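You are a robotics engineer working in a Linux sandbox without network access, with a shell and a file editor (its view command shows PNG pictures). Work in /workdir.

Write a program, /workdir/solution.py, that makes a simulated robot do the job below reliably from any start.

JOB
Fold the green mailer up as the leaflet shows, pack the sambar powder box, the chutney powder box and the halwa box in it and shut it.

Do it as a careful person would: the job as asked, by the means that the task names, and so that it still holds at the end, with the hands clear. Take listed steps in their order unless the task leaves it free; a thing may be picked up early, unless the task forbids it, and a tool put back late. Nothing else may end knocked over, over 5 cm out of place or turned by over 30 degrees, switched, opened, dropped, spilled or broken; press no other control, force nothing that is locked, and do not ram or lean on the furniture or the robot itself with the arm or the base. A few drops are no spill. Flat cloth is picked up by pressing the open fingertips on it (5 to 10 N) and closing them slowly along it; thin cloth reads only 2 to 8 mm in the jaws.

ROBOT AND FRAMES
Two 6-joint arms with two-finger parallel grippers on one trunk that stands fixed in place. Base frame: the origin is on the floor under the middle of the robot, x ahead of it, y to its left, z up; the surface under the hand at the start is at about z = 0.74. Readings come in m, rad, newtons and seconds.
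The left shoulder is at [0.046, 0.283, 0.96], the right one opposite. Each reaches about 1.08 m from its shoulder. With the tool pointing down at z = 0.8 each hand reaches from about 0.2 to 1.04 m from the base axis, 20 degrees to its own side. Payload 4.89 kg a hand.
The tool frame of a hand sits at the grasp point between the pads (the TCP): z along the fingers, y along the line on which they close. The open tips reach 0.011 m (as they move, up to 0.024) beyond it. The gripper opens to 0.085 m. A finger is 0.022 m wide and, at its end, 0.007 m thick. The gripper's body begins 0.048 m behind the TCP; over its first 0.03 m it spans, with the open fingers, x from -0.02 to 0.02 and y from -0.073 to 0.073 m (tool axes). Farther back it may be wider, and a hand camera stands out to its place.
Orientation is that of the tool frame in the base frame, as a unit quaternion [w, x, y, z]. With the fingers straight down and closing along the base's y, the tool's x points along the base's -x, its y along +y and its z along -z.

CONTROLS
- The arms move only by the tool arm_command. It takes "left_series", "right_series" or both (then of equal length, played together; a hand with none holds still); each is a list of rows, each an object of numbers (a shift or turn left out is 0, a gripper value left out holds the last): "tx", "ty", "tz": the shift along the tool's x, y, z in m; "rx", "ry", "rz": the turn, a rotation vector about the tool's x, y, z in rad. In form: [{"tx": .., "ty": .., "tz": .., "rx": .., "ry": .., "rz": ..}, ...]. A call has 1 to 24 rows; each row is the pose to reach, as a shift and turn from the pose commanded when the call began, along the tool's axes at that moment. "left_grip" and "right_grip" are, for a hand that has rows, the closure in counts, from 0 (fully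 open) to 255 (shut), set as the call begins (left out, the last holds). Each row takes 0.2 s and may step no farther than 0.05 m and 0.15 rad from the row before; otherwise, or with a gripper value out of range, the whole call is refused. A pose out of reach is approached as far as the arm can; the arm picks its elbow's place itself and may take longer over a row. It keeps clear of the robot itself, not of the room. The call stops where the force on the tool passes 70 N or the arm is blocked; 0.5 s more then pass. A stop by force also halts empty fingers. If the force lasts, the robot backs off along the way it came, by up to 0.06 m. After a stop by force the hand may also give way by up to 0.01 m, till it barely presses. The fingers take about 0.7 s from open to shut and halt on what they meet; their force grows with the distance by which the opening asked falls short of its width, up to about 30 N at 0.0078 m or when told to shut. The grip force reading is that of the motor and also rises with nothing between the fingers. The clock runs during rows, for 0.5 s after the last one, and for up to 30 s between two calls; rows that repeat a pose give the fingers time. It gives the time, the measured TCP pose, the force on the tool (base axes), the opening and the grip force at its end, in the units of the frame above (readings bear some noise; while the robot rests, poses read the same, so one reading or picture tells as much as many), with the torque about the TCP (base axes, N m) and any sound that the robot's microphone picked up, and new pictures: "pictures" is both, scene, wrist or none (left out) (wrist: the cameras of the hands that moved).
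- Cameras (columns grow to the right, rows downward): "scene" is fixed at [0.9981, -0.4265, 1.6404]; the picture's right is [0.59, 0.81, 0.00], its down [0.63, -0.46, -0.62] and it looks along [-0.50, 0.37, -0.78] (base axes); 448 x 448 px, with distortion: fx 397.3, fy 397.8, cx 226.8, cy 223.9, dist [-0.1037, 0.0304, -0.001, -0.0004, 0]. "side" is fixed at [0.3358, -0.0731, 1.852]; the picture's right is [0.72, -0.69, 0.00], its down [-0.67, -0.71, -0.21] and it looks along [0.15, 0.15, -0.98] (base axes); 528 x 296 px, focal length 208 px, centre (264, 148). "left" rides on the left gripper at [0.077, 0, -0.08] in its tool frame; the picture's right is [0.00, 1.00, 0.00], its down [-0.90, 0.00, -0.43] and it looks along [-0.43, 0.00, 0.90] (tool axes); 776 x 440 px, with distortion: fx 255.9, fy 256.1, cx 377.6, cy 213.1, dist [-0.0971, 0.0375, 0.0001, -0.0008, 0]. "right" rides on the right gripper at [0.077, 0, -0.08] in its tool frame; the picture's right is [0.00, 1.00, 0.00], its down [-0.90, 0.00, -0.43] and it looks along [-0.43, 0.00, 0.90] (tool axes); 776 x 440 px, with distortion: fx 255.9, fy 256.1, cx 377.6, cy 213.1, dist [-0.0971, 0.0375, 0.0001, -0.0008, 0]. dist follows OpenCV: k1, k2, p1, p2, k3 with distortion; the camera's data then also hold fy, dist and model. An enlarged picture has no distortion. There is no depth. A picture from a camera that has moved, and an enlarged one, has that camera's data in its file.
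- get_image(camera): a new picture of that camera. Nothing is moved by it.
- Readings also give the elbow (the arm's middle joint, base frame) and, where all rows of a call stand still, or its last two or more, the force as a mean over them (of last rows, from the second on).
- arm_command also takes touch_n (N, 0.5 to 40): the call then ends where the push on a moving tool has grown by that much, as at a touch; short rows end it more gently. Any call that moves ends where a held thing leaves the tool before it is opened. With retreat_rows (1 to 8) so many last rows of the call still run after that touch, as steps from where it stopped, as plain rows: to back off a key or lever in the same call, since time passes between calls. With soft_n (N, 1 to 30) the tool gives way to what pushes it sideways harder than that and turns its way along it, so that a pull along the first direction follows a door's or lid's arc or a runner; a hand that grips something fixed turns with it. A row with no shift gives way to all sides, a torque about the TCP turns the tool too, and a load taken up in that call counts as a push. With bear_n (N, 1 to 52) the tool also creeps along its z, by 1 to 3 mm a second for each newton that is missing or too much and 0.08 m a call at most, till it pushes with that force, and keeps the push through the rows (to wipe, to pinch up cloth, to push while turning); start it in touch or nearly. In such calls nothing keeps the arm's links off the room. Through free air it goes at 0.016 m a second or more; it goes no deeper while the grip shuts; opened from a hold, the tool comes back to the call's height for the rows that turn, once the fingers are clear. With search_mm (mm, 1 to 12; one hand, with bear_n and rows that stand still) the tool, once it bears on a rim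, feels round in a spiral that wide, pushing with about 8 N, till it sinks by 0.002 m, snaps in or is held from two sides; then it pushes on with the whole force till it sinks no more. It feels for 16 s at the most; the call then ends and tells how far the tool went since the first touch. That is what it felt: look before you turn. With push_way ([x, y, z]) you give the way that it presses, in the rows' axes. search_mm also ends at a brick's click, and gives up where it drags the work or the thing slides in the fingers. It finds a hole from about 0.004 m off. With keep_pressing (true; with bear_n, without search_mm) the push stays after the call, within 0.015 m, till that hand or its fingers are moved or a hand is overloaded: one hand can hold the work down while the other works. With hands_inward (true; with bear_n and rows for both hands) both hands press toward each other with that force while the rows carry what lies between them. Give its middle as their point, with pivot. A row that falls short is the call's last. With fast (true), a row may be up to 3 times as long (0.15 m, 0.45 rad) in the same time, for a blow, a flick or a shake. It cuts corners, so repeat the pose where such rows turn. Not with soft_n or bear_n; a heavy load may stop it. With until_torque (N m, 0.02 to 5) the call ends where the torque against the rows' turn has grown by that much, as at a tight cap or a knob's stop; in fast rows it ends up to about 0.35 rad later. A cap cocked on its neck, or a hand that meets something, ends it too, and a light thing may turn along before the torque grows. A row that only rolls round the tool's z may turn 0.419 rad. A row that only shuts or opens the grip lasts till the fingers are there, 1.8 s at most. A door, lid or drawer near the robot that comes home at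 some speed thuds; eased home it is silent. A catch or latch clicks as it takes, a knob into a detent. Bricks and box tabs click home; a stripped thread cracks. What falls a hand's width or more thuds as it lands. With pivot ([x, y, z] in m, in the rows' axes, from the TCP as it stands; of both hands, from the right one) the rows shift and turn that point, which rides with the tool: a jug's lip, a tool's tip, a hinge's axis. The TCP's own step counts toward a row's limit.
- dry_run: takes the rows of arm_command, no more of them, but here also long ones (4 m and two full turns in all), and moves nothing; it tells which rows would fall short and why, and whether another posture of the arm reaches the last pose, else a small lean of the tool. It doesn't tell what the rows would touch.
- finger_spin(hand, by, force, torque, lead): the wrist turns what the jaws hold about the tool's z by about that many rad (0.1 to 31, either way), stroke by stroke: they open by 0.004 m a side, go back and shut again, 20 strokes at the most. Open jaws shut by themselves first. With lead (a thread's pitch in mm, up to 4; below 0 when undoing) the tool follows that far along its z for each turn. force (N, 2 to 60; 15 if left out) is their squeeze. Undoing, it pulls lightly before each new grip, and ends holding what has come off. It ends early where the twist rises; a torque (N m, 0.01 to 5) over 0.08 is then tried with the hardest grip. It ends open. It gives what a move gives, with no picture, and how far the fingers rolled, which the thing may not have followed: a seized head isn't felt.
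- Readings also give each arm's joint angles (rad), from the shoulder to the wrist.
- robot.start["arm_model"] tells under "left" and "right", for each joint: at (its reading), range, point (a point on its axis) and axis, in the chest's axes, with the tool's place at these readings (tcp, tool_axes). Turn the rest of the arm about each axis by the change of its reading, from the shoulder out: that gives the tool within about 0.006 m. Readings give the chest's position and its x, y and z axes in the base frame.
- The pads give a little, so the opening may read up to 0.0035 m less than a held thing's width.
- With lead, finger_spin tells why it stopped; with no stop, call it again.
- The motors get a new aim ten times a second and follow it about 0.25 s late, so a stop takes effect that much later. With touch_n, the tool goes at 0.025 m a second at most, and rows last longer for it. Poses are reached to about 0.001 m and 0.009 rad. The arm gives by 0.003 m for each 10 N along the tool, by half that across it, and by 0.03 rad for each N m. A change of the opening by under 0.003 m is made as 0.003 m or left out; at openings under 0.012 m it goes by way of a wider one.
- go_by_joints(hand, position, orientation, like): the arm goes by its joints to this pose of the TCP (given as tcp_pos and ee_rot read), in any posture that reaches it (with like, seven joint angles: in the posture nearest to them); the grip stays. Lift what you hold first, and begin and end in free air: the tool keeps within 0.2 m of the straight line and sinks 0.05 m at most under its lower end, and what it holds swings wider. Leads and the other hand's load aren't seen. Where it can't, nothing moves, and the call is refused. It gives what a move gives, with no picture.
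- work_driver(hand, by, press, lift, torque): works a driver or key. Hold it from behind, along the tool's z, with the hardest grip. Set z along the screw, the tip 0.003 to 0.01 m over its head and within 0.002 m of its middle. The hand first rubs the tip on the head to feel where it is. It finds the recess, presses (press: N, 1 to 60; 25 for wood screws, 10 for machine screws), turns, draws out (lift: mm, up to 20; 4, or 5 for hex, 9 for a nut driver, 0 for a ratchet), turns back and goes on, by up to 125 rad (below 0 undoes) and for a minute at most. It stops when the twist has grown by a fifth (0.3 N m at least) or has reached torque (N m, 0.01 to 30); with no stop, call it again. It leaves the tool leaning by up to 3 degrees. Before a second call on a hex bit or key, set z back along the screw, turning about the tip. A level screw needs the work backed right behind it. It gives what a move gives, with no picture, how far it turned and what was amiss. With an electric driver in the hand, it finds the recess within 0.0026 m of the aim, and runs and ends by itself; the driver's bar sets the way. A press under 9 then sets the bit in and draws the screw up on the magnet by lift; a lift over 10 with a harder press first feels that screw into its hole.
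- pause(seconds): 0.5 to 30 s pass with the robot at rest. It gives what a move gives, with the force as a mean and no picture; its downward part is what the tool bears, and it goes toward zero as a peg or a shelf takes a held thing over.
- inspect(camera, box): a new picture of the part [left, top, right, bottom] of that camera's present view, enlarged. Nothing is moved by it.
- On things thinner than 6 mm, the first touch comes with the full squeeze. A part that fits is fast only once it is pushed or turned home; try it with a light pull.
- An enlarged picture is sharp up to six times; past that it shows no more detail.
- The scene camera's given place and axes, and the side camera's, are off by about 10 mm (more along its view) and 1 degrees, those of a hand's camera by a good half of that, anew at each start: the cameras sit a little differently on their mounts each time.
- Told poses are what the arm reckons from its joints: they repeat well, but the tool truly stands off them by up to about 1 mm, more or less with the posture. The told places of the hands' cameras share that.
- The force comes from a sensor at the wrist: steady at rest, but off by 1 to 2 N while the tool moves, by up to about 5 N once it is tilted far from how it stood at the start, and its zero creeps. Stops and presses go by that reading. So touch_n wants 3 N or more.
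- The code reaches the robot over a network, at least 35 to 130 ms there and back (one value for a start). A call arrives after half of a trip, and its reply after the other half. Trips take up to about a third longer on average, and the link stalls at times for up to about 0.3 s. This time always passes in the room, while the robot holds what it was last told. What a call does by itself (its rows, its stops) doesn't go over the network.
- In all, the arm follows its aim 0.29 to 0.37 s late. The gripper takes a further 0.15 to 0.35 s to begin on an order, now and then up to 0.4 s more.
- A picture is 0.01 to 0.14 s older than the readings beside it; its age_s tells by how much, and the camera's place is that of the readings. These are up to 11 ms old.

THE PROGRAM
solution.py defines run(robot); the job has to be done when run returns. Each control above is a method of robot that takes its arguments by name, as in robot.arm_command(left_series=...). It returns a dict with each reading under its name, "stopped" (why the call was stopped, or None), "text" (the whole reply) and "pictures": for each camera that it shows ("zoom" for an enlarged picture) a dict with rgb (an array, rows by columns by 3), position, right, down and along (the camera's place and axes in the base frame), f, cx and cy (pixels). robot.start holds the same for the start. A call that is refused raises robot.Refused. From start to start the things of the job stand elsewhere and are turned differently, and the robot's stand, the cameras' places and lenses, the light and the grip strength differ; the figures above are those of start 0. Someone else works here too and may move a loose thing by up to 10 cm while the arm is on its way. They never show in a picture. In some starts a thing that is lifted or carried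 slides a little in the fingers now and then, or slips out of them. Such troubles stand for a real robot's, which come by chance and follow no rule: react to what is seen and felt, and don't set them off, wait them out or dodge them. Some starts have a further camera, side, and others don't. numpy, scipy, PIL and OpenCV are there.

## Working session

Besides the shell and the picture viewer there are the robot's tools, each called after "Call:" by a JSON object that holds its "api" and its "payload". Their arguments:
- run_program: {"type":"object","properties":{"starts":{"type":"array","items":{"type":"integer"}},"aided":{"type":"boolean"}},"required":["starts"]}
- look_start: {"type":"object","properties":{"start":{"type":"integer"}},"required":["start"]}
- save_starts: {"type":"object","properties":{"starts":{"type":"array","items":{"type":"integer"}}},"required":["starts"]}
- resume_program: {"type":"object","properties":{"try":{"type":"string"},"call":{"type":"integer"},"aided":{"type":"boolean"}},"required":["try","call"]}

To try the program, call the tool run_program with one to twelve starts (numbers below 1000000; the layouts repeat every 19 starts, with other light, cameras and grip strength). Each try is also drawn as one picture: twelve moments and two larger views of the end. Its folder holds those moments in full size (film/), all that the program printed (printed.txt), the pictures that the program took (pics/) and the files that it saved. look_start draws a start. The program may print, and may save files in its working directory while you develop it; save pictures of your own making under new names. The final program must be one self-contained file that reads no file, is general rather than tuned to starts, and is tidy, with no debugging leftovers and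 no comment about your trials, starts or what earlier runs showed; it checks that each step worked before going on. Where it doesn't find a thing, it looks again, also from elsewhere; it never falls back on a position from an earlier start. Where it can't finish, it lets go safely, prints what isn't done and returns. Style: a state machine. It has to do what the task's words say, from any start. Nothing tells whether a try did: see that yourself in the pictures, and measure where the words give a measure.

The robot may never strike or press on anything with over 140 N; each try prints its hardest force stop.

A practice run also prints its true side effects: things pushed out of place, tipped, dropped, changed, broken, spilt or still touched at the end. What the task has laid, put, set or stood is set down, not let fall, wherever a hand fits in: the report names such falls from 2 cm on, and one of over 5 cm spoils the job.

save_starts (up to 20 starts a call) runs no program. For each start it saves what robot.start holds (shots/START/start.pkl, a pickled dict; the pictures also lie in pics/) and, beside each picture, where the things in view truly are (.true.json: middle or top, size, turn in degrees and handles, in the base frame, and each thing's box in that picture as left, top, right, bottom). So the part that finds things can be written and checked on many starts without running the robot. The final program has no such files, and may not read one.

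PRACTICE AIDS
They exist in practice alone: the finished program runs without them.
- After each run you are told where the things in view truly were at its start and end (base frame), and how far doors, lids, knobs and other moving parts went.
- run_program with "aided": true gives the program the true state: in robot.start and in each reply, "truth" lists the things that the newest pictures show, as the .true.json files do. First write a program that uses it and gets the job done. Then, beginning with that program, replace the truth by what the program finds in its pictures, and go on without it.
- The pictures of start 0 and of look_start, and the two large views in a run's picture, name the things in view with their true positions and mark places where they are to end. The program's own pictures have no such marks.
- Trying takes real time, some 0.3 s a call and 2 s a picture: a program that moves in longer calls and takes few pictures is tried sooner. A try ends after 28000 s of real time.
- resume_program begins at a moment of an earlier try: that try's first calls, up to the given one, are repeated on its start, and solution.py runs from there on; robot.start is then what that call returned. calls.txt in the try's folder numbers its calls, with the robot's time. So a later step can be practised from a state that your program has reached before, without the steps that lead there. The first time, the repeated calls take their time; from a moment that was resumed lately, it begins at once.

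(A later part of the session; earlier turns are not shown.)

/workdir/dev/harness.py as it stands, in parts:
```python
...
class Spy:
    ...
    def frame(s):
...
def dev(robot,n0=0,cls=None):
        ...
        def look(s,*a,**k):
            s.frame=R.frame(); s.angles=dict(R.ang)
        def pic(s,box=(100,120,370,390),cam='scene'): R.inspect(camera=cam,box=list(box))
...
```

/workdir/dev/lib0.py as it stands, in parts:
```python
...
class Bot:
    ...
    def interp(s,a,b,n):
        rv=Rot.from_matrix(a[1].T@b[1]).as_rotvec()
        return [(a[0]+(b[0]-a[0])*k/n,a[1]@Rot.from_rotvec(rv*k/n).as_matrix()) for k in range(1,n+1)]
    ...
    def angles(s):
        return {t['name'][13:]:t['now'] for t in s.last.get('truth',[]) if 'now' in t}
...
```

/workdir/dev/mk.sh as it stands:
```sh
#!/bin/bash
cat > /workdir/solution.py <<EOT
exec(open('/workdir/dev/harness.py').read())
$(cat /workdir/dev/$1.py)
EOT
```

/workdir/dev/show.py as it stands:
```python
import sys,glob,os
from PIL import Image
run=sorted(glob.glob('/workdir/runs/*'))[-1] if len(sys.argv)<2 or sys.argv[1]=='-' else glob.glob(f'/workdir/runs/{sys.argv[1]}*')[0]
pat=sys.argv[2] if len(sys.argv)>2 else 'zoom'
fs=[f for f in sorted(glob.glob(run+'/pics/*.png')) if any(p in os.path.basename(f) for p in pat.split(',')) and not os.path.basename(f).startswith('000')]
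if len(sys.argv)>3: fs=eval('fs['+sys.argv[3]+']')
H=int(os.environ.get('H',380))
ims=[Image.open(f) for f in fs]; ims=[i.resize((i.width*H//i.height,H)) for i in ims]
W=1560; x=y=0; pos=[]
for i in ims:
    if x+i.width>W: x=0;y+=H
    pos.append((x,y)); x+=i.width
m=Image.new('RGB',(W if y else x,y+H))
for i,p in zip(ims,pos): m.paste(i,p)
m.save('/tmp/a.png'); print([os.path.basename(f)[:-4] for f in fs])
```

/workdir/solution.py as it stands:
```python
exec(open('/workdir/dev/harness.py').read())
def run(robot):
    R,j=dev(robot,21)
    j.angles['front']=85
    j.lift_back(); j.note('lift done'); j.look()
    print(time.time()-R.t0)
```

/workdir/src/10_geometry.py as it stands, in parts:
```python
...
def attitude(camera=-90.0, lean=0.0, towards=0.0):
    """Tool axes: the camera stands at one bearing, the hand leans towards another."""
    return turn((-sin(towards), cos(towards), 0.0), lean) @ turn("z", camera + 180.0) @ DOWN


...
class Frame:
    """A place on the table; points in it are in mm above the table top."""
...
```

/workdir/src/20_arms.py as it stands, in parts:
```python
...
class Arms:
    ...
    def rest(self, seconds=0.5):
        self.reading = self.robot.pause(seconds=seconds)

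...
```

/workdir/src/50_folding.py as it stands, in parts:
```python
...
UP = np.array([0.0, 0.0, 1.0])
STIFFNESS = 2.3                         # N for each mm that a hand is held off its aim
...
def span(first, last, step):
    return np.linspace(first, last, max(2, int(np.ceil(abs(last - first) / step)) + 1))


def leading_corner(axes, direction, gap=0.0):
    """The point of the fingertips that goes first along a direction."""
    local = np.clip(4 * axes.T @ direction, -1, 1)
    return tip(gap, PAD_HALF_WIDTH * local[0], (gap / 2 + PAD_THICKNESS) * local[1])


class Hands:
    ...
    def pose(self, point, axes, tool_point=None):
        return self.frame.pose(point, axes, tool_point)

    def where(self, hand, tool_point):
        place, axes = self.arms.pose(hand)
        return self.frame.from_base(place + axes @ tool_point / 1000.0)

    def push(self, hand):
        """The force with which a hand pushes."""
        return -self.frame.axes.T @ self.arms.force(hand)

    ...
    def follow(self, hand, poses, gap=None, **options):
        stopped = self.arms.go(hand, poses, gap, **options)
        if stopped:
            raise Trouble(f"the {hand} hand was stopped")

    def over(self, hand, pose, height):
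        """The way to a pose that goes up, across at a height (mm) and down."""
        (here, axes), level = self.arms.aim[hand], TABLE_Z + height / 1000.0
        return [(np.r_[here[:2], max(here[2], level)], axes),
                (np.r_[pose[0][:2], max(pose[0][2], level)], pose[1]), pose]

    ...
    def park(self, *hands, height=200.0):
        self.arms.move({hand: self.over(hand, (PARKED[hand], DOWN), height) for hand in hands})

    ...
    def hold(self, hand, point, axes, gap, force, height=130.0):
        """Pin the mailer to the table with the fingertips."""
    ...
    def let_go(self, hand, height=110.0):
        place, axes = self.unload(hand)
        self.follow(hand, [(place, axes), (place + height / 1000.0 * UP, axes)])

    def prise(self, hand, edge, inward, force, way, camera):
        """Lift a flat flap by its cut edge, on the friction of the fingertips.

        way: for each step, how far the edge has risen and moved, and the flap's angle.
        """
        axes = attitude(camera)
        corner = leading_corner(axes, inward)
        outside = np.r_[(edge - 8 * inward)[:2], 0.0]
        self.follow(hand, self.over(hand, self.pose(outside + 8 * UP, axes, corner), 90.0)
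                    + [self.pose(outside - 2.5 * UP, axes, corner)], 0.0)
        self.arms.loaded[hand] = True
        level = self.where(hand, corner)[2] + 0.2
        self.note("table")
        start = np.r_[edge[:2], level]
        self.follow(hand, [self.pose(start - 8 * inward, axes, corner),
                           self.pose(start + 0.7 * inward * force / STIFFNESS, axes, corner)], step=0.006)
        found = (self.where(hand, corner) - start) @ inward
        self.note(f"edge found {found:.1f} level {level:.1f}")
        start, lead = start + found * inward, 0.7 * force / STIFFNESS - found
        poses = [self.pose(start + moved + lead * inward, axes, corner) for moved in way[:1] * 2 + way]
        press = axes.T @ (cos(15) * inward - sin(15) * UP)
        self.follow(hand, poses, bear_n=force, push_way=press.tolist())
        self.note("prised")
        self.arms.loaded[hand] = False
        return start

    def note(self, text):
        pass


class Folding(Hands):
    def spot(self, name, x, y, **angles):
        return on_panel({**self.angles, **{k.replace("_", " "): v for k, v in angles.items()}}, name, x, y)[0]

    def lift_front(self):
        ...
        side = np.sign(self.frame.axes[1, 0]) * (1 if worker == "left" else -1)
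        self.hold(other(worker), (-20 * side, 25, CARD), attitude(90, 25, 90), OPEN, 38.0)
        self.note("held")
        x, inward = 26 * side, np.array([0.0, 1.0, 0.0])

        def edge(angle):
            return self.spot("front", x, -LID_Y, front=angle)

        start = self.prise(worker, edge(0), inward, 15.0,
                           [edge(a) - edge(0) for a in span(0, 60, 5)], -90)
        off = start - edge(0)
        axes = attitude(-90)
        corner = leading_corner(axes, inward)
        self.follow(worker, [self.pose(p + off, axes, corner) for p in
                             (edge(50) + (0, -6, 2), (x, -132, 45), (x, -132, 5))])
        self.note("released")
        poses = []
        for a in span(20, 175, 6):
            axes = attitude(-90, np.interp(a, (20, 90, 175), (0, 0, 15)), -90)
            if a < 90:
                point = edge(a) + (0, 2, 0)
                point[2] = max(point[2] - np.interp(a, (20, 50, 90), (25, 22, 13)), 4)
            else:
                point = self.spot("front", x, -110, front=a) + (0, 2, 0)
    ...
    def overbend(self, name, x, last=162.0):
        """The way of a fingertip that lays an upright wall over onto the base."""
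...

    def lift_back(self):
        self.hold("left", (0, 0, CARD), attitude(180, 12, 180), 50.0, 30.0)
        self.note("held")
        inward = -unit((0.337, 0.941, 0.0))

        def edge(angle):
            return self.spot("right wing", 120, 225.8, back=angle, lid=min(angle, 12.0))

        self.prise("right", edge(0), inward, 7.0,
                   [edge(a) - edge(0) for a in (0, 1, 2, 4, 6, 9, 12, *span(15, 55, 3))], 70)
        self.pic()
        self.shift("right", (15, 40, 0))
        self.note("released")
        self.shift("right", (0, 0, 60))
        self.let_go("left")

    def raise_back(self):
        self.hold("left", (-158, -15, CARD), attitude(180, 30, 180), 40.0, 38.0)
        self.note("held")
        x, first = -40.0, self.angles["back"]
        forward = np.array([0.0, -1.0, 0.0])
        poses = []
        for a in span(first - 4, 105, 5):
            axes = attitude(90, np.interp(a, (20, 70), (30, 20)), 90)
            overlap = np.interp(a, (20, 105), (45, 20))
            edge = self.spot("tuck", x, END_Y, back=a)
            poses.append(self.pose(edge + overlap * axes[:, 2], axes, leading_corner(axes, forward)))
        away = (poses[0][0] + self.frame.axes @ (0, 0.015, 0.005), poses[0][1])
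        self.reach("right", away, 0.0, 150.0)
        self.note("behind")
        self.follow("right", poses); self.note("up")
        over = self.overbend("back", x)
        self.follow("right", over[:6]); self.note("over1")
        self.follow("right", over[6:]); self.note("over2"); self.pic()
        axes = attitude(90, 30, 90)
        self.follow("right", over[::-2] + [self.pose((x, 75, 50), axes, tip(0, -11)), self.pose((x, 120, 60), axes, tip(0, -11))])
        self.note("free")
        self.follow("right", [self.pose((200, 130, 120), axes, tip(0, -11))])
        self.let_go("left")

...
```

Call:
{"api": "resume_program", "payload": {"try": "runs/012_start9", "call": 21, "aided": true}}

```text
start 9: the program ran to its end; ended at 84 s after 13 calls; force stops 0; side effects: none; picture: runs/014_start9/film.png
truly, at the start (base frame, m): green mailer middle [0.572, 0.027, 0.741], turned -99.0 degrees; sambar powder box middle [0.634, 0.425, 0.75], turned 13.0 degrees; green mailer inside top [0.576, 0.027, 0.743], turned -99.0 degrees; chutney powder box middle [0.406, 0.319, 0.75], turned -33.0 degrees; halwa box middle [0.499, -0.309, 0.75], turned -58.0 degrees; green mailer right outer wall middle [0.55, -0.111, 0.741], turned to -0.0 degrees (shut 90.0, open 0.0); green mailer left inner wall middle [0.605, 0.234, 0.741], turned to 0.0 degrees (shut 90.0, open 0.0); green mailer right wall top middle [0.545, -0.145, 0.741], turned to 0.0 degrees (shut 90.0, open 0.0); green mailer right inner wall middle [0.539, -0.179, 0.741], turned to 0.0 degrees (shut 90.0, open 0.0); green mailer right front ear middle [0.462, -0.089, 0.741], turned to -0.0 degrees (shut 90.0, open 0.0); green mailer right back ear middle [0.641, -0.117, 0.741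], turned to 0.0 degrees (shut 90.0, open 0.0); green mailer left wall top middle [0.6, 0.2, 0.741], turned to 0.0 degrees (shut 90.0, open 0.0); green mailer front wall middle [0.482, 0.042, 0.741], turned to 0.0 degrees (shut 90.0, open 0.0); green mailer back wall middle [0.663, 0.013, 0.741], turned to -0.0 degrees (shut 90.0, open 0.0); green mailer left outer wall middle [0.594, 0.165, 0.741], turned to -0.0 degrees (shut 90.0, open 0.0); green mailer left front ear middle [0.503, 0.172, 0.741], turned to -0.0 degrees (shut 90.0, open 0.0)
truly, at the end (base frame, m): green mailer middle [0.471, 0.0, 0.742], turned -90.0 degrees; sambar powder box middle [0.634, 0.425, 0.75], turned 13.0 degrees; green mailer inside top [0.475, 0.0, 0.743], turned -90.0 degrees; chutney powder box middle [0.406, 0.319, 0.75], turned -33.0 degrees; halwa box middle [0.499, -0.309, 0.75], turned -58.0 degrees; green mailer front wall middle [0.407, 0.0, 0.773], turned to 84.7 degrees (shut 90.0, open 0.0); green mailer back wall middle [0.563, 0.0, 0.742], turned to 0.4 degrees (shut 90.0, open 0.0); green mailer right front ear middle [0.391, -0.127, 0.77], turned to -38.3 degrees (shut 90.0, open 0.0); green mailer left front ear middle [0.39, 0.126, 0.77], turned to -38.3 degrees (shut 90.0, open 0.0); green mailer right outer wall middle [0.471, -0.14, 0.742], turned to 0.2 degrees (shut 90.0, open 0.0); green mailer left outer wall middle [0.47, 0.14, 0.742], turned to 0.0 degrees (shut 90.0, open 0.0); green mailer right back ear middle [0.562, -0.132, 0.742], turned to 0.2 degrees (shut 90.0, open 0.0); green mailer left back ear middle [0.561, 0.132, 0.742], turned to 0.0 degrees (shut 90.0, open 0.0); green mailer right wall top middle [0.471, -0.175, 0.742], turned to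 0.0 degrees (shut 90.0, open 0.0); green mailer left wall top middle [0.47, 0.175, 0.742], turned to 0.0 degrees (shut 90.0, open 0.0); green mailer lid middle [0.653, 0.0, 0.742], turned to -0.5 degrees (shut 90.0, open 0.0)
truly, parts that move: green mailer right outer wall turns from 90 (shut) to 0 (open) degrees: -0 at the start, -0 to 0.2 on the way, 0.2 at the end; green mailer left inner wall turns from 90 (shut) to 0 (open) degrees: 0 at the start, 0 to 0 on the way, 0 at the end; green mailer right wall top turns from 90 (shut) to 0 (open) degrees: 0 at the start, 0 to 0 on the way, 0 at the end; green mailer right inner wall turns from 90 (shut) to 0 (open) degrees: 0 at the start, 0 to 0 on the way, 0 at the end; green mailer right front ear turns from 90 (shut) to 0 (open) degrees: -0 at the start, -38.3 to -0 on the way, -38.3 at the end; green mailer right back ear turns from 90 (shut) to 0 (open) degrees: 0 at the start, 0 to 0.2 on the way, 0.2 at the end; green mailer left wall top turns from 90 (shut) to 0 (open) degrees: 0 at the start, 0 to 0 on the way, 0 at the end; green mailer front wall turns from 90 (shut) to 0 (open) degrees: 0 at the start, 0 to 84.8 on the way, 84.7 at the end
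[25] held | L[-0.2 -1.6 29.2] R[-0.5  0.3  0.3] | d[0.1 0.1] 0.0 t0 | front=85 LFE=-38 RFE=-38
[27] table | L[-1.  -2.4 29.2] R[-0.7 -0.3  3.1] | d[0.1 0.1] 0.0 t0 | front=85 LFE=-38 RFE=-38
[28] edge found -0.9 level -0.8 | L[-1.4 -2.6 29.3] R[1.2 7.3 0.7] | d[0.1 0.1] 0.0 t0 | front=85 LFE=-38 RFE=-38
  SHORT call 29 right 21 mm 0 deg [0.295, 0.408, 0.0, 1.71, 2.121, 1.571, -2.499]
[29] prised | L[-1.2 -2.3 29.1] R[-0.5  0.   0.3] | d[0.1 0.1] 0.0 t0 | front=85 LFE=-38 RFE=-38
[31] released | L[-1.6 -3.2 29.9] R[-0.3 -0.1  0.5] | d[0.1 0.1] 0.0 t0 | front=85 LFE=-38 RFE=-38
  !! call 33 stopped in row 4 (left hand): the held thing left the tool; the commanded pose is now the measured one
[34] lift done | L[ 0.6  0.2 -0.4] R[-0.5  0.2  0. ] | d[0.1 0.1] 0.0 t0 | front=85 LFE=-38 RFE=-38
45.12969160079956
```

```bash
cd /workdir
python - <<'EOF'
s=open('src/50_folding.py').read()
i=s.index('    def prise(self'); j=s.index('    def note(self')
s=s[:i]+'''    def prise(self, hand, edge, inward, radius, force, last=60.0):
        """Bend a short flat flap up by its cut edge, on the friction of the fingertips."""
        edge, inward = np.array([*edge, 0.0]), np.array([*inward, 0.0])
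        axes = attitude(np.degrees(np.arctan2(-inward[1], -inward[0])))
        corner = leading_corner(axes, inward)

        def at(point):
            return self.pose(point, axes, corner)

        outside = edge - 8 * inward
        self.follow(hand, self.over(hand, at(outside + 8 * UP), 90.0) + [at(outside - 2.5 * UP)], 0.0)
        self.arms.loaded[hand] = True
        edge[2] = outside[2] = self.where(hand, corner)[2] + 0.3
        self.follow(hand, [at(outside), at(edge + inward * force / STIFFNESS)], step=0.006)
        found = (self.where(hand, corner) - edge) @ inward
        felt = self.push(hand) @ inward
        lead = (2 * force - felt) / STIFFNESS - found
        self.note(f"edge found {found:.1f} felt {felt:.1f} lead {lead:.1f} level {edge[2]:.1f}")
        edge += found * inward

        def raised(angle):
            return edge + radius * ((1 - cos(angle)) * inward + sin(angle) * UP)

        self.follow(hand, [at(raised(a) + lead * (1 - a / 150) * (cos(a / 2) * inward - sin(a / 2) * UP))
                           for a in span(0, last, 5)])
        self.note("prised")
        self.follow(hand, [at(raised(last - 10) - 6 * inward), at(outside + 45 * UP)])
        self.arms.loaded[hand] = False
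        return found * inward

'''+s[j:]
i=s.index('        start = self.prise(worker'); j=s.index('        self.note("released")')
s=s[:i]+'''        off = self.prise(worker, (x, -LID_Y), (0, 1), HEIGHT, 15.0)
        axes = attitude(-90)
        corner = leading_corner(axes, inward)
        self.follow(worker, [self.pose(off + (x, -132, 5), axes, corner)])
'''+s[j:]
i=s.index('    def lift_back(self'); j=s.index('    def raise_back(self')
s=s[:i]+'''    def lift_back(self):
        self.hold("left", (-15, 150, CARD), attitude(-90, 20, -110), OPEN, 38.0)
        self.note("held")
        self.prise("right", (20, END_Y), (0, -1), END_Y - TUCK_Y, 14.0)
        self.note("released")
        self.let_go("left")

'''+s[j:]
s=s.replace('''x, first = -40.0, self.angles["back"]''','''x, first = -30.0, self.angles["back"]''')
s=s.replace('''        for a in span(first - 4, 105, 5):
            axes = attitude(90, np.interp(a, (20, 70), (30, 20)), 90)
            overlap = np.interp(a, (20, 105), (45, 20))
            edge = self.spot("tuck", x, END_Y, back=a)
            poses.append(self.pose(edge + overlap * axes[:, 2], axes, leading_corner(axes, forward)))
        away = (poses[0][0] + self.frame.axes @ (0, 0.015, 0.005), poses[0][1])
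''','''        for a in span(first, 105, 4):
            axes = attitude(90, np.interp(a, (0, 50), (10, 20)), 90)
            overlap = np.interp(a, (0, 20, 105), (22, 25, 25))
            edge = self.spot("tuck", x, END_Y, back=a, lid=min(a, 10.0))
            poses.append(self.pose(edge + overlap * axes[:, 2], axes, leading_corner(axes, forward)))
        away = (poses[0][0] + self.frame.axes @ (0, 0.012, 0.0), poses[0][1])
''')
s=s.replace('''        self.follow("right", poses); self.note("up")
''','''        self.follow("right", poses[:5]); self.note("up1")
        self.follow("right", poses[5:12]); self.note("up2")
        self.follow("right", poses[12:]); self.note("up")
''')
s=s.replace('''        over = self.overbend("back", x)
        self.follow("right", over[:6]); self.note("over1")
''','''        over = self.overbend("back", x)
        self.follow("right", [self.pose(self.spot("lid", x, TUCK_Y, back=105, lid=5) + (0, 2, 0), axes, leading_corner(axes, forward))] + over[:1]); self.note("down")
        self.follow("right", over[:6]); self.note("over1")
''')
open('src/50_folding.py','w').write(s)
EOF
cat > dev/t2.py <<'EOF'
def run(robot):
    R,j=dev(robot,21)
    j.angles['front']=85
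    j.lift_back(); j.note('lift done'); j.look(); print(j.angles)
    j.angles.setdefault('tuck',27)
    j.raise_back(); j.note('back done')
    j.park('left','right'); j.note('parked'); j.pic()
    print(time.time()-R.t0)
EOF
dev/mk.sh t2
```

```text
(no output)
```

Call:
{"api": "resume_program", "payload": {"try": "runs/012_start9", "call": 21, "aided": true}}

```text
start 9: the program crashed; ended at 90 s after 15 calls; force stops 1, the hardest at 70 N; side effects: parcel left side is still touched; picture: runs/015_start9/film.png
truly, at the start (base frame, m): green mailer middle [0.572, 0.027, 0.741], turned -99.0 degrees; sambar powder box middle [0.634, 0.425, 0.75], turned 13.0 degrees; green mailer inside top [0.576, 0.027, 0.743], turned -99.0 degrees; chutney powder box middle [0.406, 0.319, 0.75], turned -33.0 degrees; halwa box middle [0.499, -0.309, 0.75], turned -58.0 degrees; green mailer right outer wall middle [0.55, -0.111, 0.741], turned to -0.0 degrees (shut 90.0, open 0.0); green mailer left inner wall middle [0.605, 0.234, 0.741], turned to 0.0 degrees (shut 90.0, open 0.0); green mailer right wall top middle [0.545, -0.145, 0.741], turned to 0.0 degrees (shut 90.0, open 0.0); green mailer right inner wall middle [0.539, -0.179, 0.741], turned to 0.0 degrees (shut 90.0, open 0.0); green mailer right front ear middle [0.462, -0.089, 0.741], turned to -0.0 degrees (shut 90.0, open 0.0); green mailer right back ear middle [0.641, -0.117, 0.741], turned to 0.0 degrees (shut 90.0, open 0.0); green mailer left wall top middle [0.6, 0.2, 0.741], turned to 0.0 degrees (shut 90.0, open 0.0); green mailer front wall middle [0.482, 0.042, 0.741], turned to 0.0 degrees (shut 90.0, open 0.0); green mailer back wall middle [0.663, 0.013, 0.741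], turned to -0.0 degrees (shut 90.0, open 0.0); green mailer left outer wall middle [0.594, 0.165, 0.741], turned to -0.0 degrees (shut 90.0, open 0.0); green mailer left front ear middle [0.503, 0.172, 0.741], turned to -0.0 degrees (shut 90.0, open 0.0)
truly, at the end (base frame, m): green mailer middle [0.471, -0.004, 0.742], turned -91.0 degrees; sambar powder box middle [0.634, 0.425, 0.75], turned 13.0 degrees; green mailer inside top [0.475, -0.004, 0.743], turned -91.0 degrees; chutney powder box middle [0.406, 0.319, 0.75], turned -33.0 degrees; halwa box middle [0.499, -0.309, 0.75], turned -58.0 degrees; green mailer left wall top middle [0.473, 0.171, 0.742], turned to 1.3 degrees (shut 90.0, open 0.0); green mailer left outer wall middle [0.473, 0.136, 0.741], turned to -0.0 degrees (shut 90.0, open 0.0); green mailer left inner wall middle [0.474, 0.205, 0.742], turned to 0.0 degrees (shut 90.0, open 0.0); green mailer tuck flap middle [0.739, -0.008, 0.749], turned to 16.4 degrees (shut 90.0, open 0.0); green mailer left front ear middle [0.393, 0.123, 0.77], turned to -38.3 degrees (shut 90.0, open 0.0); green mailer left back ear middle [0.563, 0.127, 0.742], turned to 0.2 degrees (shut 90.0, open 0.0); green mailer lid middle [0.653, -0.007, 0.742], turned to 0.0 degrees (shut 90.0, open 0.0); green mailer left lid wing middle [0.656, 0.114, 0.742], turned to 0.4 degrees (shut 90.0, open 0.0); green mailer front wall middle [0.408, -0.003, 0.773], turned to 84.5 degrees (shut 90.0, open 0.0); green mailer back wall middle [0.563, -0.005, 0.742], turned to -0.0 degrees (shut 90.0, open 0.0); green mailer right lid wing middle [0.653, -0.127, 0.742], turned to 0.2 degrees (shut 90.0, open 0.0)
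truly, parts that move: green mailer right outer wall turns from 90 (shut) to 0 (open) degrees: -0 at the start, -0 to 0.2 on the way, 0 at the end; green mailer left inner wall turns from 90 (shut) to 0 (open) degrees: 0 at the start, 0 to 0 on the way, 0 at the end; green mailer right wall top turns from 90 (shut) to 0 (open) degrees: 0 at the start, 0 to 0 on the way, 0 at the end; green mailer right inner wall turns from 90 (shut) to 0 (open) degrees: 0 at the start, 0 to 0 on the way, 0 at the end; green mailer right front ear turns from 90 (shut) to 0 (open) degrees: -0 at the start, -38.3 to -0 on the way, -38.3 at the end; green mailer right back ear turns from 90 (shut) to 0 (open) degrees: 0 at the start, 0 to 0.2 on the way, 0.2 at the end; green mailer left wall top turns from 90 (shut) to 0 (open) degrees: 0 at the start, 0 to 1.6 on the way, 1.3 at the end; green mailer front wall turns from 90 (shut) to 0 (open) degrees: 0 at the start, 0 to 84.8 on the way, 84.5 at the end
[25] held | L[-10.3  -1.3  28. ] R[-0.4 -0.2  0.5] | d[3.9 2.5] -0.4 t0 | front=85
[28] edge found -0.1 felt 15.8 lead 5.5 level -0.8 | L[-10.6  -5.3  28.3] R[ 3.  15.8  0.1] | d[4.  0.2] -1.0 t0 | front=85 tuck=2
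[29] prised | L[-10.6  -4.6  27.5] R[-0.1  0.   0.2] | d[4.  0.1] -1.0 t0 | front=85 tuck=16
[30] released | L[-10.4  -5.   27.9] R[-0.6  0.   0.2] | d[4.1 0.2] -1.0 t0 | front=85 tuck=16
[31] lift done | L[-1.9 -1.3 -0.4] R[-0.8 -0.1  0.3] | d[3.9 0.3] -0.9 t0 | front=84 tuck=16
{'right inner': 0.0, 'left inner': 0.0, 'right top': 0.0, 'left top': 0.0, 'right front ear': -38.3, 'left front ear': -38.3, 'right outer': 0.0, 'left outer': 0.0, 'left back ear': 0.2, 'right back ear': 0.2, 'left wing': 0.4, 'lid': 0.0, 'back': -0.1, 'tuck': 16.4, 'right wing': 0.2, 'front': 84.5}
[35] held | L[-4.3 -1.3 38.8] R[0.1 0.1 0.3] | d[0.1 0.2] -0.0 t0 | front=84 LFE=-38 LT=2 tuck=16
  !! call 36 stopped in row 7 (right hand): the force on the tool passed its limit at 70 N (the readings are from after the stop); the commanded pose is now the measured one
Traceback (most recent call last):
  File "solution.py", line 7, in run
    j.raise_back(); j.note('back done')
    ~~~~~~~~~~~~^^
  File "/workdir/src/50_folding.py", line 208, in raise_back
    self.reach("right", away, 0.0, 150.0)
    ~~~~~~~~~~^^^^^^^^^^^^^^^^^^^^^^^^^^^
  File "/workdir/src/50_folding.py", line 60, in reach
    self.follow(hand, self.over(hand, pose, height), gap)
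    ~~~~~~~~~~~^^^^^^^^^^^^^^^^^^^^^^^^^^^^^^^^^^^^^^^^^^
  File "/workdir/src/50_folding.py", line 51, in follow
    raise Trouble(f"the {hand} hand was stopped")
<run_path>.Trouble: the right hand was stopped
```

```bash
cd /workdir; python - <<'EOF'
s=open('src/50_folding.py').read()
s=s.replace("lead * (1 - a / 150) * (cos(a / 2) * inward - sin(a / 2) * UP)","lead * (cos(0.8 * a) * inward - sin(0.8 * a) * UP)")
s=s.replace("attitude(-90, 20, -110), OPEN, 38.0)","attitude(-90, 18, -90), OPEN, 38.0)")
s=s.replace('''            overlap = np.interp(a, (0, 20, 105), (22, 25, 25))
            edge = self.spot("tuck", x, END_Y, back=a, lid=min(a, 10.0))
''','''            edge = self.spot("tuck", x, END_Y, back=a, lid=min(a, 10.0))
            overlap = min(25.0, edge[2] - 4.0)
''')
open('src/50_folding.py','w').write(s)
EOF
```

```text
(no output)
```

Call:
{"api": "resume_program", "payload": {"try": "runs/012_start9", "call": 21, "aided": true}}

```text
start 9: the program ran to its end; ended at 119 s after 29 calls; force stops 0; side effects: none; picture: runs/016_start9/film.png
truly, at the start (base frame, m): green mailer middle [0.572, 0.027, 0.741], turned -99.0 degrees; sambar powder box middle [0.634, 0.425, 0.75], turned 13.0 degrees; green mailer inside top [0.576, 0.027, 0.743], turned -99.0 degrees; chutney powder box middle [0.406, 0.319, 0.75], turned -33.0 degrees; halwa box middle [0.499, -0.309, 0.75], turned -58.0 degrees; green mailer right outer wall middle [0.55, -0.111, 0.741], turned to -0.0 degrees (shut 90.0, open 0.0); green mailer left inner wall middle [0.605, 0.234, 0.741], turned to 0.0 degrees (shut 90.0, open 0.0); green mailer right wall top middle [0.545, -0.145, 0.741], turned to 0.0 degrees (shut 90.0, open 0.0); green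 mailer right inner wall middle [0.539, -0.179, 0.741], turned to 0.0 degrees (shut 90.0, open 0.0); green mailer right front ear middle [0.462, -0.089, 0.741], turned to -0.0 degrees (shut 90.0, open 0.0); green mailer right back ear middle [0.641, -0.117, 0.741], turned to 0.0 degrees (shut 90.0, open 0.0); green mailer left wall top middle [0.6, 0.2, 0.741], turned to 0.0 degrees (shut 90.0, open 0.0); green mailer front wall middle [0.482, 0.042, 0.741], turned to 0.0 degrees (shut 90.0, open 0.0); green mailer back wall middle [0.663, 0.013, 0.741], turned to -0.0 degrees (shut 90.0, open 0.0); green mailer left outer wall middle [0.594, 0.165, 0.741], turned to -0.0 degrees (shut 90.0, open 0.0); green mailer left front ear middle [0.503, 0.172, 0.741], turned to -0.0 degrees (shut 90.0, open 0.0)
truly, at the end (base frame, m): green mailer middle [0.471, 0.0, 0.742], turned -90.0 degrees; sambar powder box middle [0.634, 0.425, 0.75], turned 13.0 degrees; green mailer inside top [0.475, 0.0, 0.743], turned -90.0 degrees; chutney powder box middle [0.406, 0.319, 0.75], turned -33.0 degrees; halwa box middle [0.499, -0.309, 0.75], turned -58.0 degrees; green mailer right lid wing middle [0.556, -0.121, 0.861], turned to 0.3 degrees (shut 90.0, open 0.0); green mailer left lid wing middle [0.556, 0.12, 0.861], turned to 0.4 degrees (shut 90.0, open 0.0); green mailer left inner wall middle [0.471, 0.209, 0.742], turned to -0.0 degrees (shut 90.0, open 0.0); green mailer right inner wall middle [0.47, -0.209, 0.742], turned to 0.0 degrees (shut 90.0, open 0.0); green mailer left wall top middle [0.471, 0.175, 0.742], turned to 1.2 degrees (shut 90.0, open 0.0); green mailer right wall top middle [0.47, -0.175, 0.742], turned to 0.0 degrees (shut 90.0, open 0.0); green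 mailer right front ear middle [0.39, -0.126, 0.77], turned to -38.3 degrees (shut 90.0, open 0.0); green mailer left front ear middle [0.391, 0.126, 0.77], turned to -38.3 degrees (shut 90.0, open 0.0); green mailer left back ear middle [0.542, 0.131, 0.77], turned to -7.7 degrees (shut 90.0, open 0.0); green mailer right back ear middle [0.542, -0.132, 0.77], turned to -7.7 degrees (shut 90.0, open 0.0); green mailer left outer wall middle [0.471, 0.14, 0.741], turned to -0.0 degrees (shut 90.0, open 0.0)
truly, parts that move: green mailer right outer wall turns from 90 (shut) to 0 (open) degrees: -0 at the start, -0 to 0.2 on the way, 0 at the end; green mailer left inner wall turns from 90 (shut) to 0 (open) degrees: 0 at the start, 0 to 0 on the way, -0 at the end; green mailer right wall top turns from 90 (shut) to 0 (open) degrees: 0 at the start, 0 to 0 on the way, 0 at the end; green mailer right inner wall turns from 90 (shut) to 0 (open) degrees: 0 at the start, 0 to 0 on the way, 0 at the end; green mailer right front ear turns from 90 (shut) to 0 (open) degrees: -0 at the start, -38.3 to -0 on the way, -38.3 at the end; green mailer right back ear turns from 90 (shut) to 0 (open) degrees: 0 at the start, -16.5 to 0.2 on the way, -7.7 at the end; green mailer left wall top turns from 90 (shut) to 0 (open) degrees: 0 at the start, 0 to 1.7 on the way, 1.2 at the end; green mailer front wall turns from 90 (shut) to 0 (open) degrees: 0 at the start, 0 to 84.8 on the way, 84.6 at the end
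[25] held | L[-1.7 -4.2 33.4] R[-0.2  0.   0. ] | d[0.3 0.4] 0.0 t0 | front=85
[28] edge found -0.4 felt 16.0 lead 5.6 level -0.8 | L[-1.7 -4.5 34.4] R[-0.9 16.   0.1] | d[0.1 0.2] -0.1 t0 | front=85 tuck=1
[29] prised | L[-1.8 -4.  33.8] R[ 0.4 10.6  8.5] | d[-0.   0.1] -0.2 t0 | front=85 tuck=59
[30] released | L[-1.6 -4.2 34.1] R[-0.8  0.   0. ] | d[0.  0.1] -0.2 t0 | front=85 tuck=26
[31] lift done | L[-1.  -0.5 -0.9] R[-0.4 -0.1  0.2] | d[0.  0.1] -0.2 t0 | front=85 tuck=26
{'right inner': 0.0, 'left inner': 0.0, 'right top': 0.0, 'left top': 0.0, 'right front ear': -38.3, 'left front ear': -38.3, 'right outer': 0.2, 'left outer': 0.0, 'left back ear': 0.2, 'right back ear': 0.2, 'left wing': 0.5, 'lid': 0.0, 'back': -0.1, 'tuck': 26.2, 'right wing': 0.3, 'front': 84.7}
[35] held | L[-3.3 -1.1 38.2] R[-0.4  0.   0.1] | d[-0.   0.1] 0.0 t0 | front=85 LFE=-38 LT=2 tuck=26
[36] behind | L[-2.7 -1.  37.9] R[-0.5  0.2  0.2] | d[0.  0.1] -0.0 t0 | front=85 LFE=-38 LT=2 tuck=26
[37] up1 | L[-2.8 -1.3 38.3] R[ 0.   1.6 -1. ] | d[0.  0.2] -0.0 t0 | back=11 front=85 LFE=-38 LT=2 lid=10 tuck=39
[38] up2 | L[-2.5 -1.2 38.2] R[0.2 2.4 1.1] | d[ 0. -0.] -0.1 t0 | back=34 front=85 LFE=-38 LT=2 lid=17 tuck=44
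[39] up | L[-2.4 -1.4 38.3] R[-0.3  1.1  0.9] | d[ 0.1 -0. ] -0.1 t0 | back=105 front=85 LFE=-38 LT=2 lid=16 tuck=34
[40] down | L[-2.  -0.7 37.7] R[0.  2.9 2.6] | d[ 0.1 -0. ] -0.1 t0 | back=104 front=85 LFE=-38 LT=2 lid=6 tuck=26
[41] over1 | L[-2.5 -1.5 38.5] R[0.6 2.2 3.6] | d[0.1 0.1] -0.1 t0 | back=128 front=85 LFE=-38 LT=2 lid=6 tuck=26
[42] over2 | L[-2.9 -0.7 37.4] R[ 5.9 10.9 46.2] | d[0.1 0. ] -0.0 t0 | back=146 front=85 LBE=-16 LFE=-38 LT=2 lid=6 RBE=-16 tuck=26
[44] free | L[-2.4 -1.4 37.9] R[-0.3  0.1 -0.1] | d[ 0.1 -0.1] -0.1 t0 | back=75 front=85 LBE=-8 LFE=-38 LT=2 lid=6 tuck=26
  jj call 45 right [0.124, 0.661, 0.0, 1.335, 1.478, 1.508, -3.033]
  !! call 46 stopped in row 4 (left hand): the held thing left the tool; the commanded pose is now the measured one
[47] back done | L[0.1 1.  0.5] R[-0.  -0.3  0.3] | d[0.1 0. ] -0.1 t0 | front=85 LBE=-8 LFE=-38 LT=1 lid=6 RBE=-8 tuck=26
[49] parked | L[ 0.5 -0.   0.2] R[-0.8 -0.2  0.2] | d[0.  0.3] -0.0 t0 | LBE=-8 LFE=-38 LT=1 RBE=-8 RFE=-38
102.07618117332458
```

```bash
cd /workdir; H=600 python dev/show.py - zoom
```

```text
['060_zoom', '069_zoom']
```

View /tmp/a.png

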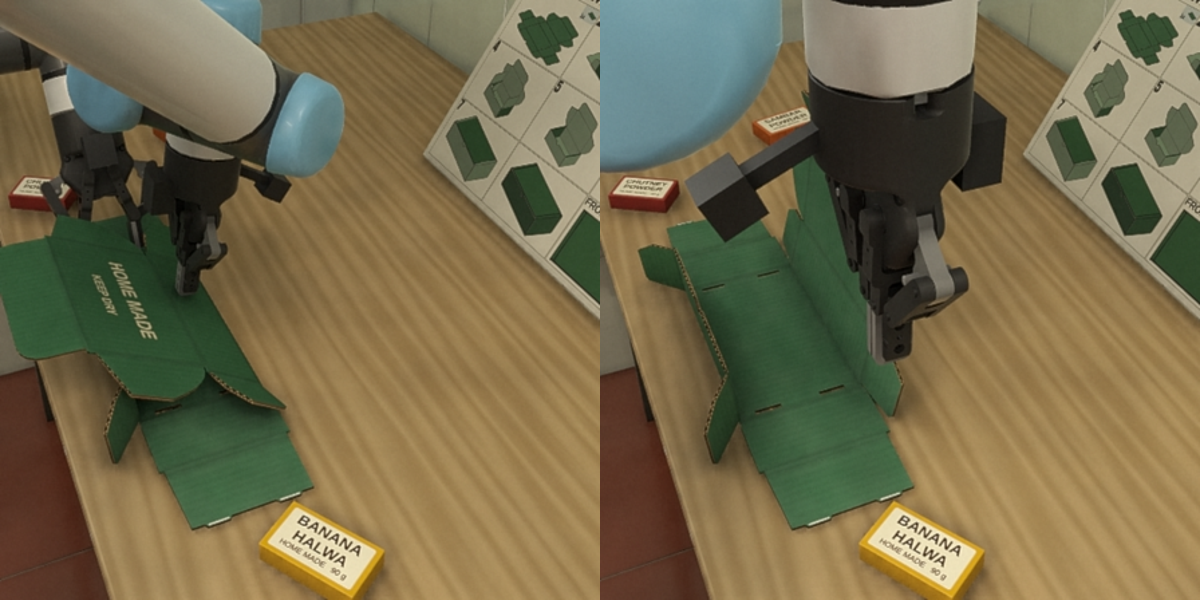

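```bash
cd /workdir; cat > dev/t2.py <<'EOF'
def run(robot):
    R,j=dev(robot,40)
    j.arms.loaded['left']=True
    j.frame=Frame(0.471,0,-90.2)
    axes=attitude(90,10,90); c=tip(0,-11)
    for a in (110,125,135,142,149,156,163,170,176):
        j.arms.loaded['right']=a>110
        p=j.spot('back',-30,119,back=a)
        st=j.arms.go('right',[j.pose(p+(0,-1,0),axes,c)],step=0.01)
        w=j.where('right',c)-(0,HALF_WIDTH,1.5); F=j.push('right')
        j.note(f'{a} r={np.hypot(w[1],w[2]):.1f} M={(w[1]*F[2]-w[2]*F[1])/1000:.2f}')
        if st: break
    j.arms.rest(3); j.note('rest'); j.pic()
    j.arms.go('right',[j.pose(j.spot('back',-30,119,back=a),attitude(90,np.interp(a,(90,150),(30,10)),90),c) for a in range(150,60,-10)]); j.note('free')
EOF
dev/mk.sh t2
```

```text
(no output)
```

Call:
{"api": "resume_program", "payload": {"try": "runs/016_start9", "call": 40, "aided": true}}

```text
start 9: the program ran to its end; ended at 114 s after 12 calls; force stops 0; side effects: parcel left side is still touched; picture: runs/017_start9/film.png
truly, at the start (base frame, m): green mailer middle [0.572, 0.027, 0.741], turned -99.0 degrees; sambar powder box middle [0.634, 0.425, 0.75], turned 13.0 degrees; green mailer inside top [0.576, 0.027, 0.743], turned -99.0 degrees; chutney powder box middle [0.406, 0.319, 0.75], turned -33.0 degrees; halwa box middle [0.499, -0.309, 0.75], turned -58.0 degrees; green mailer right outer wall middle [0.55, -0.111, 0.741], turned to -0.0 degrees (shut 90.0, open 0.0); green mailer left inner wall middle [0.605, 0.234, 0.741], turned to 0.0 degrees (shut 90.0, open 0.0); green mailer right wall top middle [0.545, -0.145, 0.741], turned to 0.0 degrees (shut 90.0, open 0.0); green mailer right inner wall middle [0.539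, -0.179, 0.741], turned to 0.0 degrees (shut 90.0, open 0.0); green mailer right front ear middle [0.462, -0.089, 0.741], turned to -0.0 degrees (shut 90.0, open 0.0); green mailer right back ear middle [0.641, -0.117, 0.741], turned to 0.0 degrees (shut 90.0, open 0.0); green mailer left wall top middle [0.6, 0.2, 0.741], turned to 0.0 degrees (shut 90.0, open 0.0); green mailer front wall middle [0.482, 0.042, 0.741], turned to 0.0 degrees (shut 90.0, open 0.0); green mailer back wall middle [0.663, 0.013, 0.741], turned to -0.0 degrees (shut 90.0, open 0.0); green mailer left outer wall middle [0.594, 0.165, 0.741], turned to -0.0 degrees (shut 90.0, open 0.0); green mailer left front ear middle [0.503, 0.172, 0.741], turned to -0.0 degrees (shut 90.0, open 0.0)
truly, at the end (base frame, m): green mailer middle [0.47, 0.0, 0.742], turned -90.0 degrees; sambar powder box middle [0.634, 0.425, 0.75], turned 13.0 degrees; green mailer inside top [0.474, 0.0, 0.743], turned -90.0 degrees; chutney powder box middle [0.406, 0.319, 0.75], turned -33.0 degrees; halwa box middle [0.499, -0.309, 0.75], turned -58.0 degrees; green mailer left wall top middle [0.471, 0.175, 0.741], turned to 1.7 degrees (shut 90.0, open 0.0); green mailer left outer wall middle [0.471, 0.14, 0.741], turned to -0.2 degrees (shut 90.0, open 0.0); green mailer left inner wall middle [0.471, 0.209, 0.742], turned to -0.0 degrees (shut 90.0, open 0.0); green mailer back wall middle [0.527, 0.0, 0.773], turned to 96.4 degrees (shut 90.0, open 0.0); green mailer left front ear middle [0.389, 0.126, 0.769], turned to -38.3 degrees (shut 90.0, open 0.0); green mailer lid middle [0.519, 0.0, 0.863], turned to -1.6 degrees (shut 90.0, open 0.0); green mailer left back ear middle [0.545, 0.125, 0.773],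 turned to -40.7 degrees (shut 90.0, open 0.0); green mailer left lid wing middle [0.519, 0.12, 0.864], turned to 0.1 degrees (shut 90.0, open 0.0); green mailer tuck flap middle [0.499, 0.0, 0.945], turned to 26.2 degrees (shut 90.0, open 0.0); green mailer right back ear middle [0.545, -0.126, 0.774], turned to -40.7 degrees (shut 90.0, open 0.0); green mailer front wall middle [0.405, 0.0, 0.772], turned to 81.5 degrees (shut 90.0, open 0.0)
truly, parts that move: green mailer right outer wall turns from 90 (shut) to 0 (open) degrees: -0 at the start, -0 to 0.2 on the way, 0.2 at the end; green mailer left inner wall turns from 90 (shut) to 0 (open) degrees: 0 at the start, 0 to 0 on the way, -0 at the end; green mailer right wall top turns from 90 (shut) to 0 (open) degrees: 0 at the start, 0 to 0 on the way, 0 at the end; green mailer right inner wall turns from 90 (shut) to 0 (open) degrees: 0 at the start, 0 to 0 on the way, 0 at the end; green mailer right front ear turns from 90 (shut) to 0 (open) degrees: -0 at the start, -38.3 to -0 on the way, -38.3 at the end; green mailer right back ear turns from 90 (shut) to 0 (open) degrees: 0 at the start, -78.8 to 0.2 on the way, -40.7 at the end; green mailer left wall top turns from 90 (shut) to 0 (open) degrees: 0 at the start, 0 to 1.7 on the way, 1.7 at the end; green mailer front wall turns from 90 (shut) to 0 (open) degrees: 0 at the start, 0 to 84.8 on the way, 81.5 at the end
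[41] 110 r=58.5 M=0.19 | L[-2.4 -1.3 38.7] R[-0.3  3.5  0.1] | d[ 0.1 -0.5] 0.0 t0 | back=110 front=85 LFE=-38 LT=2 lid=6 tuck=26
[42] 125 r=59.3 M=0.19 | L[-2.5 -1.5 38.9] R[0.5 3.2 1.1] | d[ 0.1 -0.3] 0.1 t0 | back=125 front=85 LFE=-38 LT=2 lid=6 tuck=26
[43] 135 r=59.5 M=0.25 | L[-2.5 -1.6 38.8] R[0.4 4.2 1.8] | d[ 0.1 -0.4] 0.1 t0 | back=135 front=85 LFE=-38 LT=2 lid=6 tuck=26
[44] 142 r=59.6 M=0.53 | L[-2.2 -1.5 38.8] R[-0.   6.8  5.9] | d[ 0.3 -0.6] 0.0 t0 | back=139 front=85 LBE=-4 LFE=-38 LT=2 lid=6 tuck=26
[45] 149 r=59.5 M=0.92 | L[-2.5 -1.9 38.7] R[ 0.3 10.9 11.2] | d[ 0.2 -0.6] 0.0 t0 | back=142 front=85 LBE=-9 LFE=-38 LT=2 lid=6 tuck=26
[46] 156 r=59.8 M=1.35 | L[-2.6 -1.1 38.1] R[ 2.8 10.1 20.4] | d[ 0.2 -0.6] 0.0 t0 | back=146 front=85 LBE=-17 LFE=-38 LT=2 lid=6 RBE=-17 tuck=26
[47] 163 r=59.9 M=1.77 | L[-2.7 -1.1 37.8] R[ 3.4 11.1 27.8] | d[ 0.2 -0.5] 0.1 t0 | back=149 front=85 LBE=-25 LFE=-38 LT=2 lid=6 RBE=-25 tuck=26
[48] 170 r=60.1 M=2.28 | L[-2.7 -1.1 37.7] R[ 4.9  9.9 37.6] | d[ 0.2 -0.6] 0.0 t0 | back=152 front=82 LBE=-34 LFE=-38 LT=2 lid=3 RBE=-34 tuck=26
[49] 176 r=60.1 M=2.50 | L[-2.7 -0.6 37.6] R[ 7.   4.6 43.2] | d[ 0.2 -0.6] 0.0 t0 | back=156 front=82 LBE=-50 LFE=-38 LT=2 lid=-5 RBE=-50 tuck=26
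[50] rest | L[-2.5 -1.2 37.7] R[ 3.7  2.2 31. ] | d[ 0.2 -0.6] 0.1 t0 | back=163 front=81 LBE=-79 LFE=-38 LT=2 lid=-16 RBE=-79 tuck=26
[52] free | L[-2.3 -1.5 38.1] R[-0.4  0.3  0.4] | d[ 0.1 -0.7] 0.0 t0 | back=96 front=82 LBE=-41 LFE=-38 LT=2 lid=-2 RBE=-41 tuck=26
```

```bash
cd /workdir; cat > dev/t2.py <<'EOF'
def run(robot):
    R,j=dev(robot,40)
    j.arms.loaded['left']=True
    j.frame=Frame(0.471,0,-90.2)
    c=tip(0,-11)
    def P(a): return j.pose(j.spot('back',-30,119,back=a)+(0,-1,0),attitude(90,np.interp(a,(50,130),(50,10)),90),c)
    for top,wait in ((134,0),(134,0),(134,4),(134,12),(134,30),(146,0),(146,4),(146,12)):
        j.arms.go('right',[P(a) for a in span(100,top,8)])
        if wait: j.arms.rest(wait)
        j.note(f'{top} {wait}')
        j.arms.go('right',[P(a) for a in span(top-10,50,12)]); j.note('free')
        j.arms.go('right',[P(a) for a in span(60,90,15)])
EOF
dev/mk.sh t2
```

```text
(no output)
```

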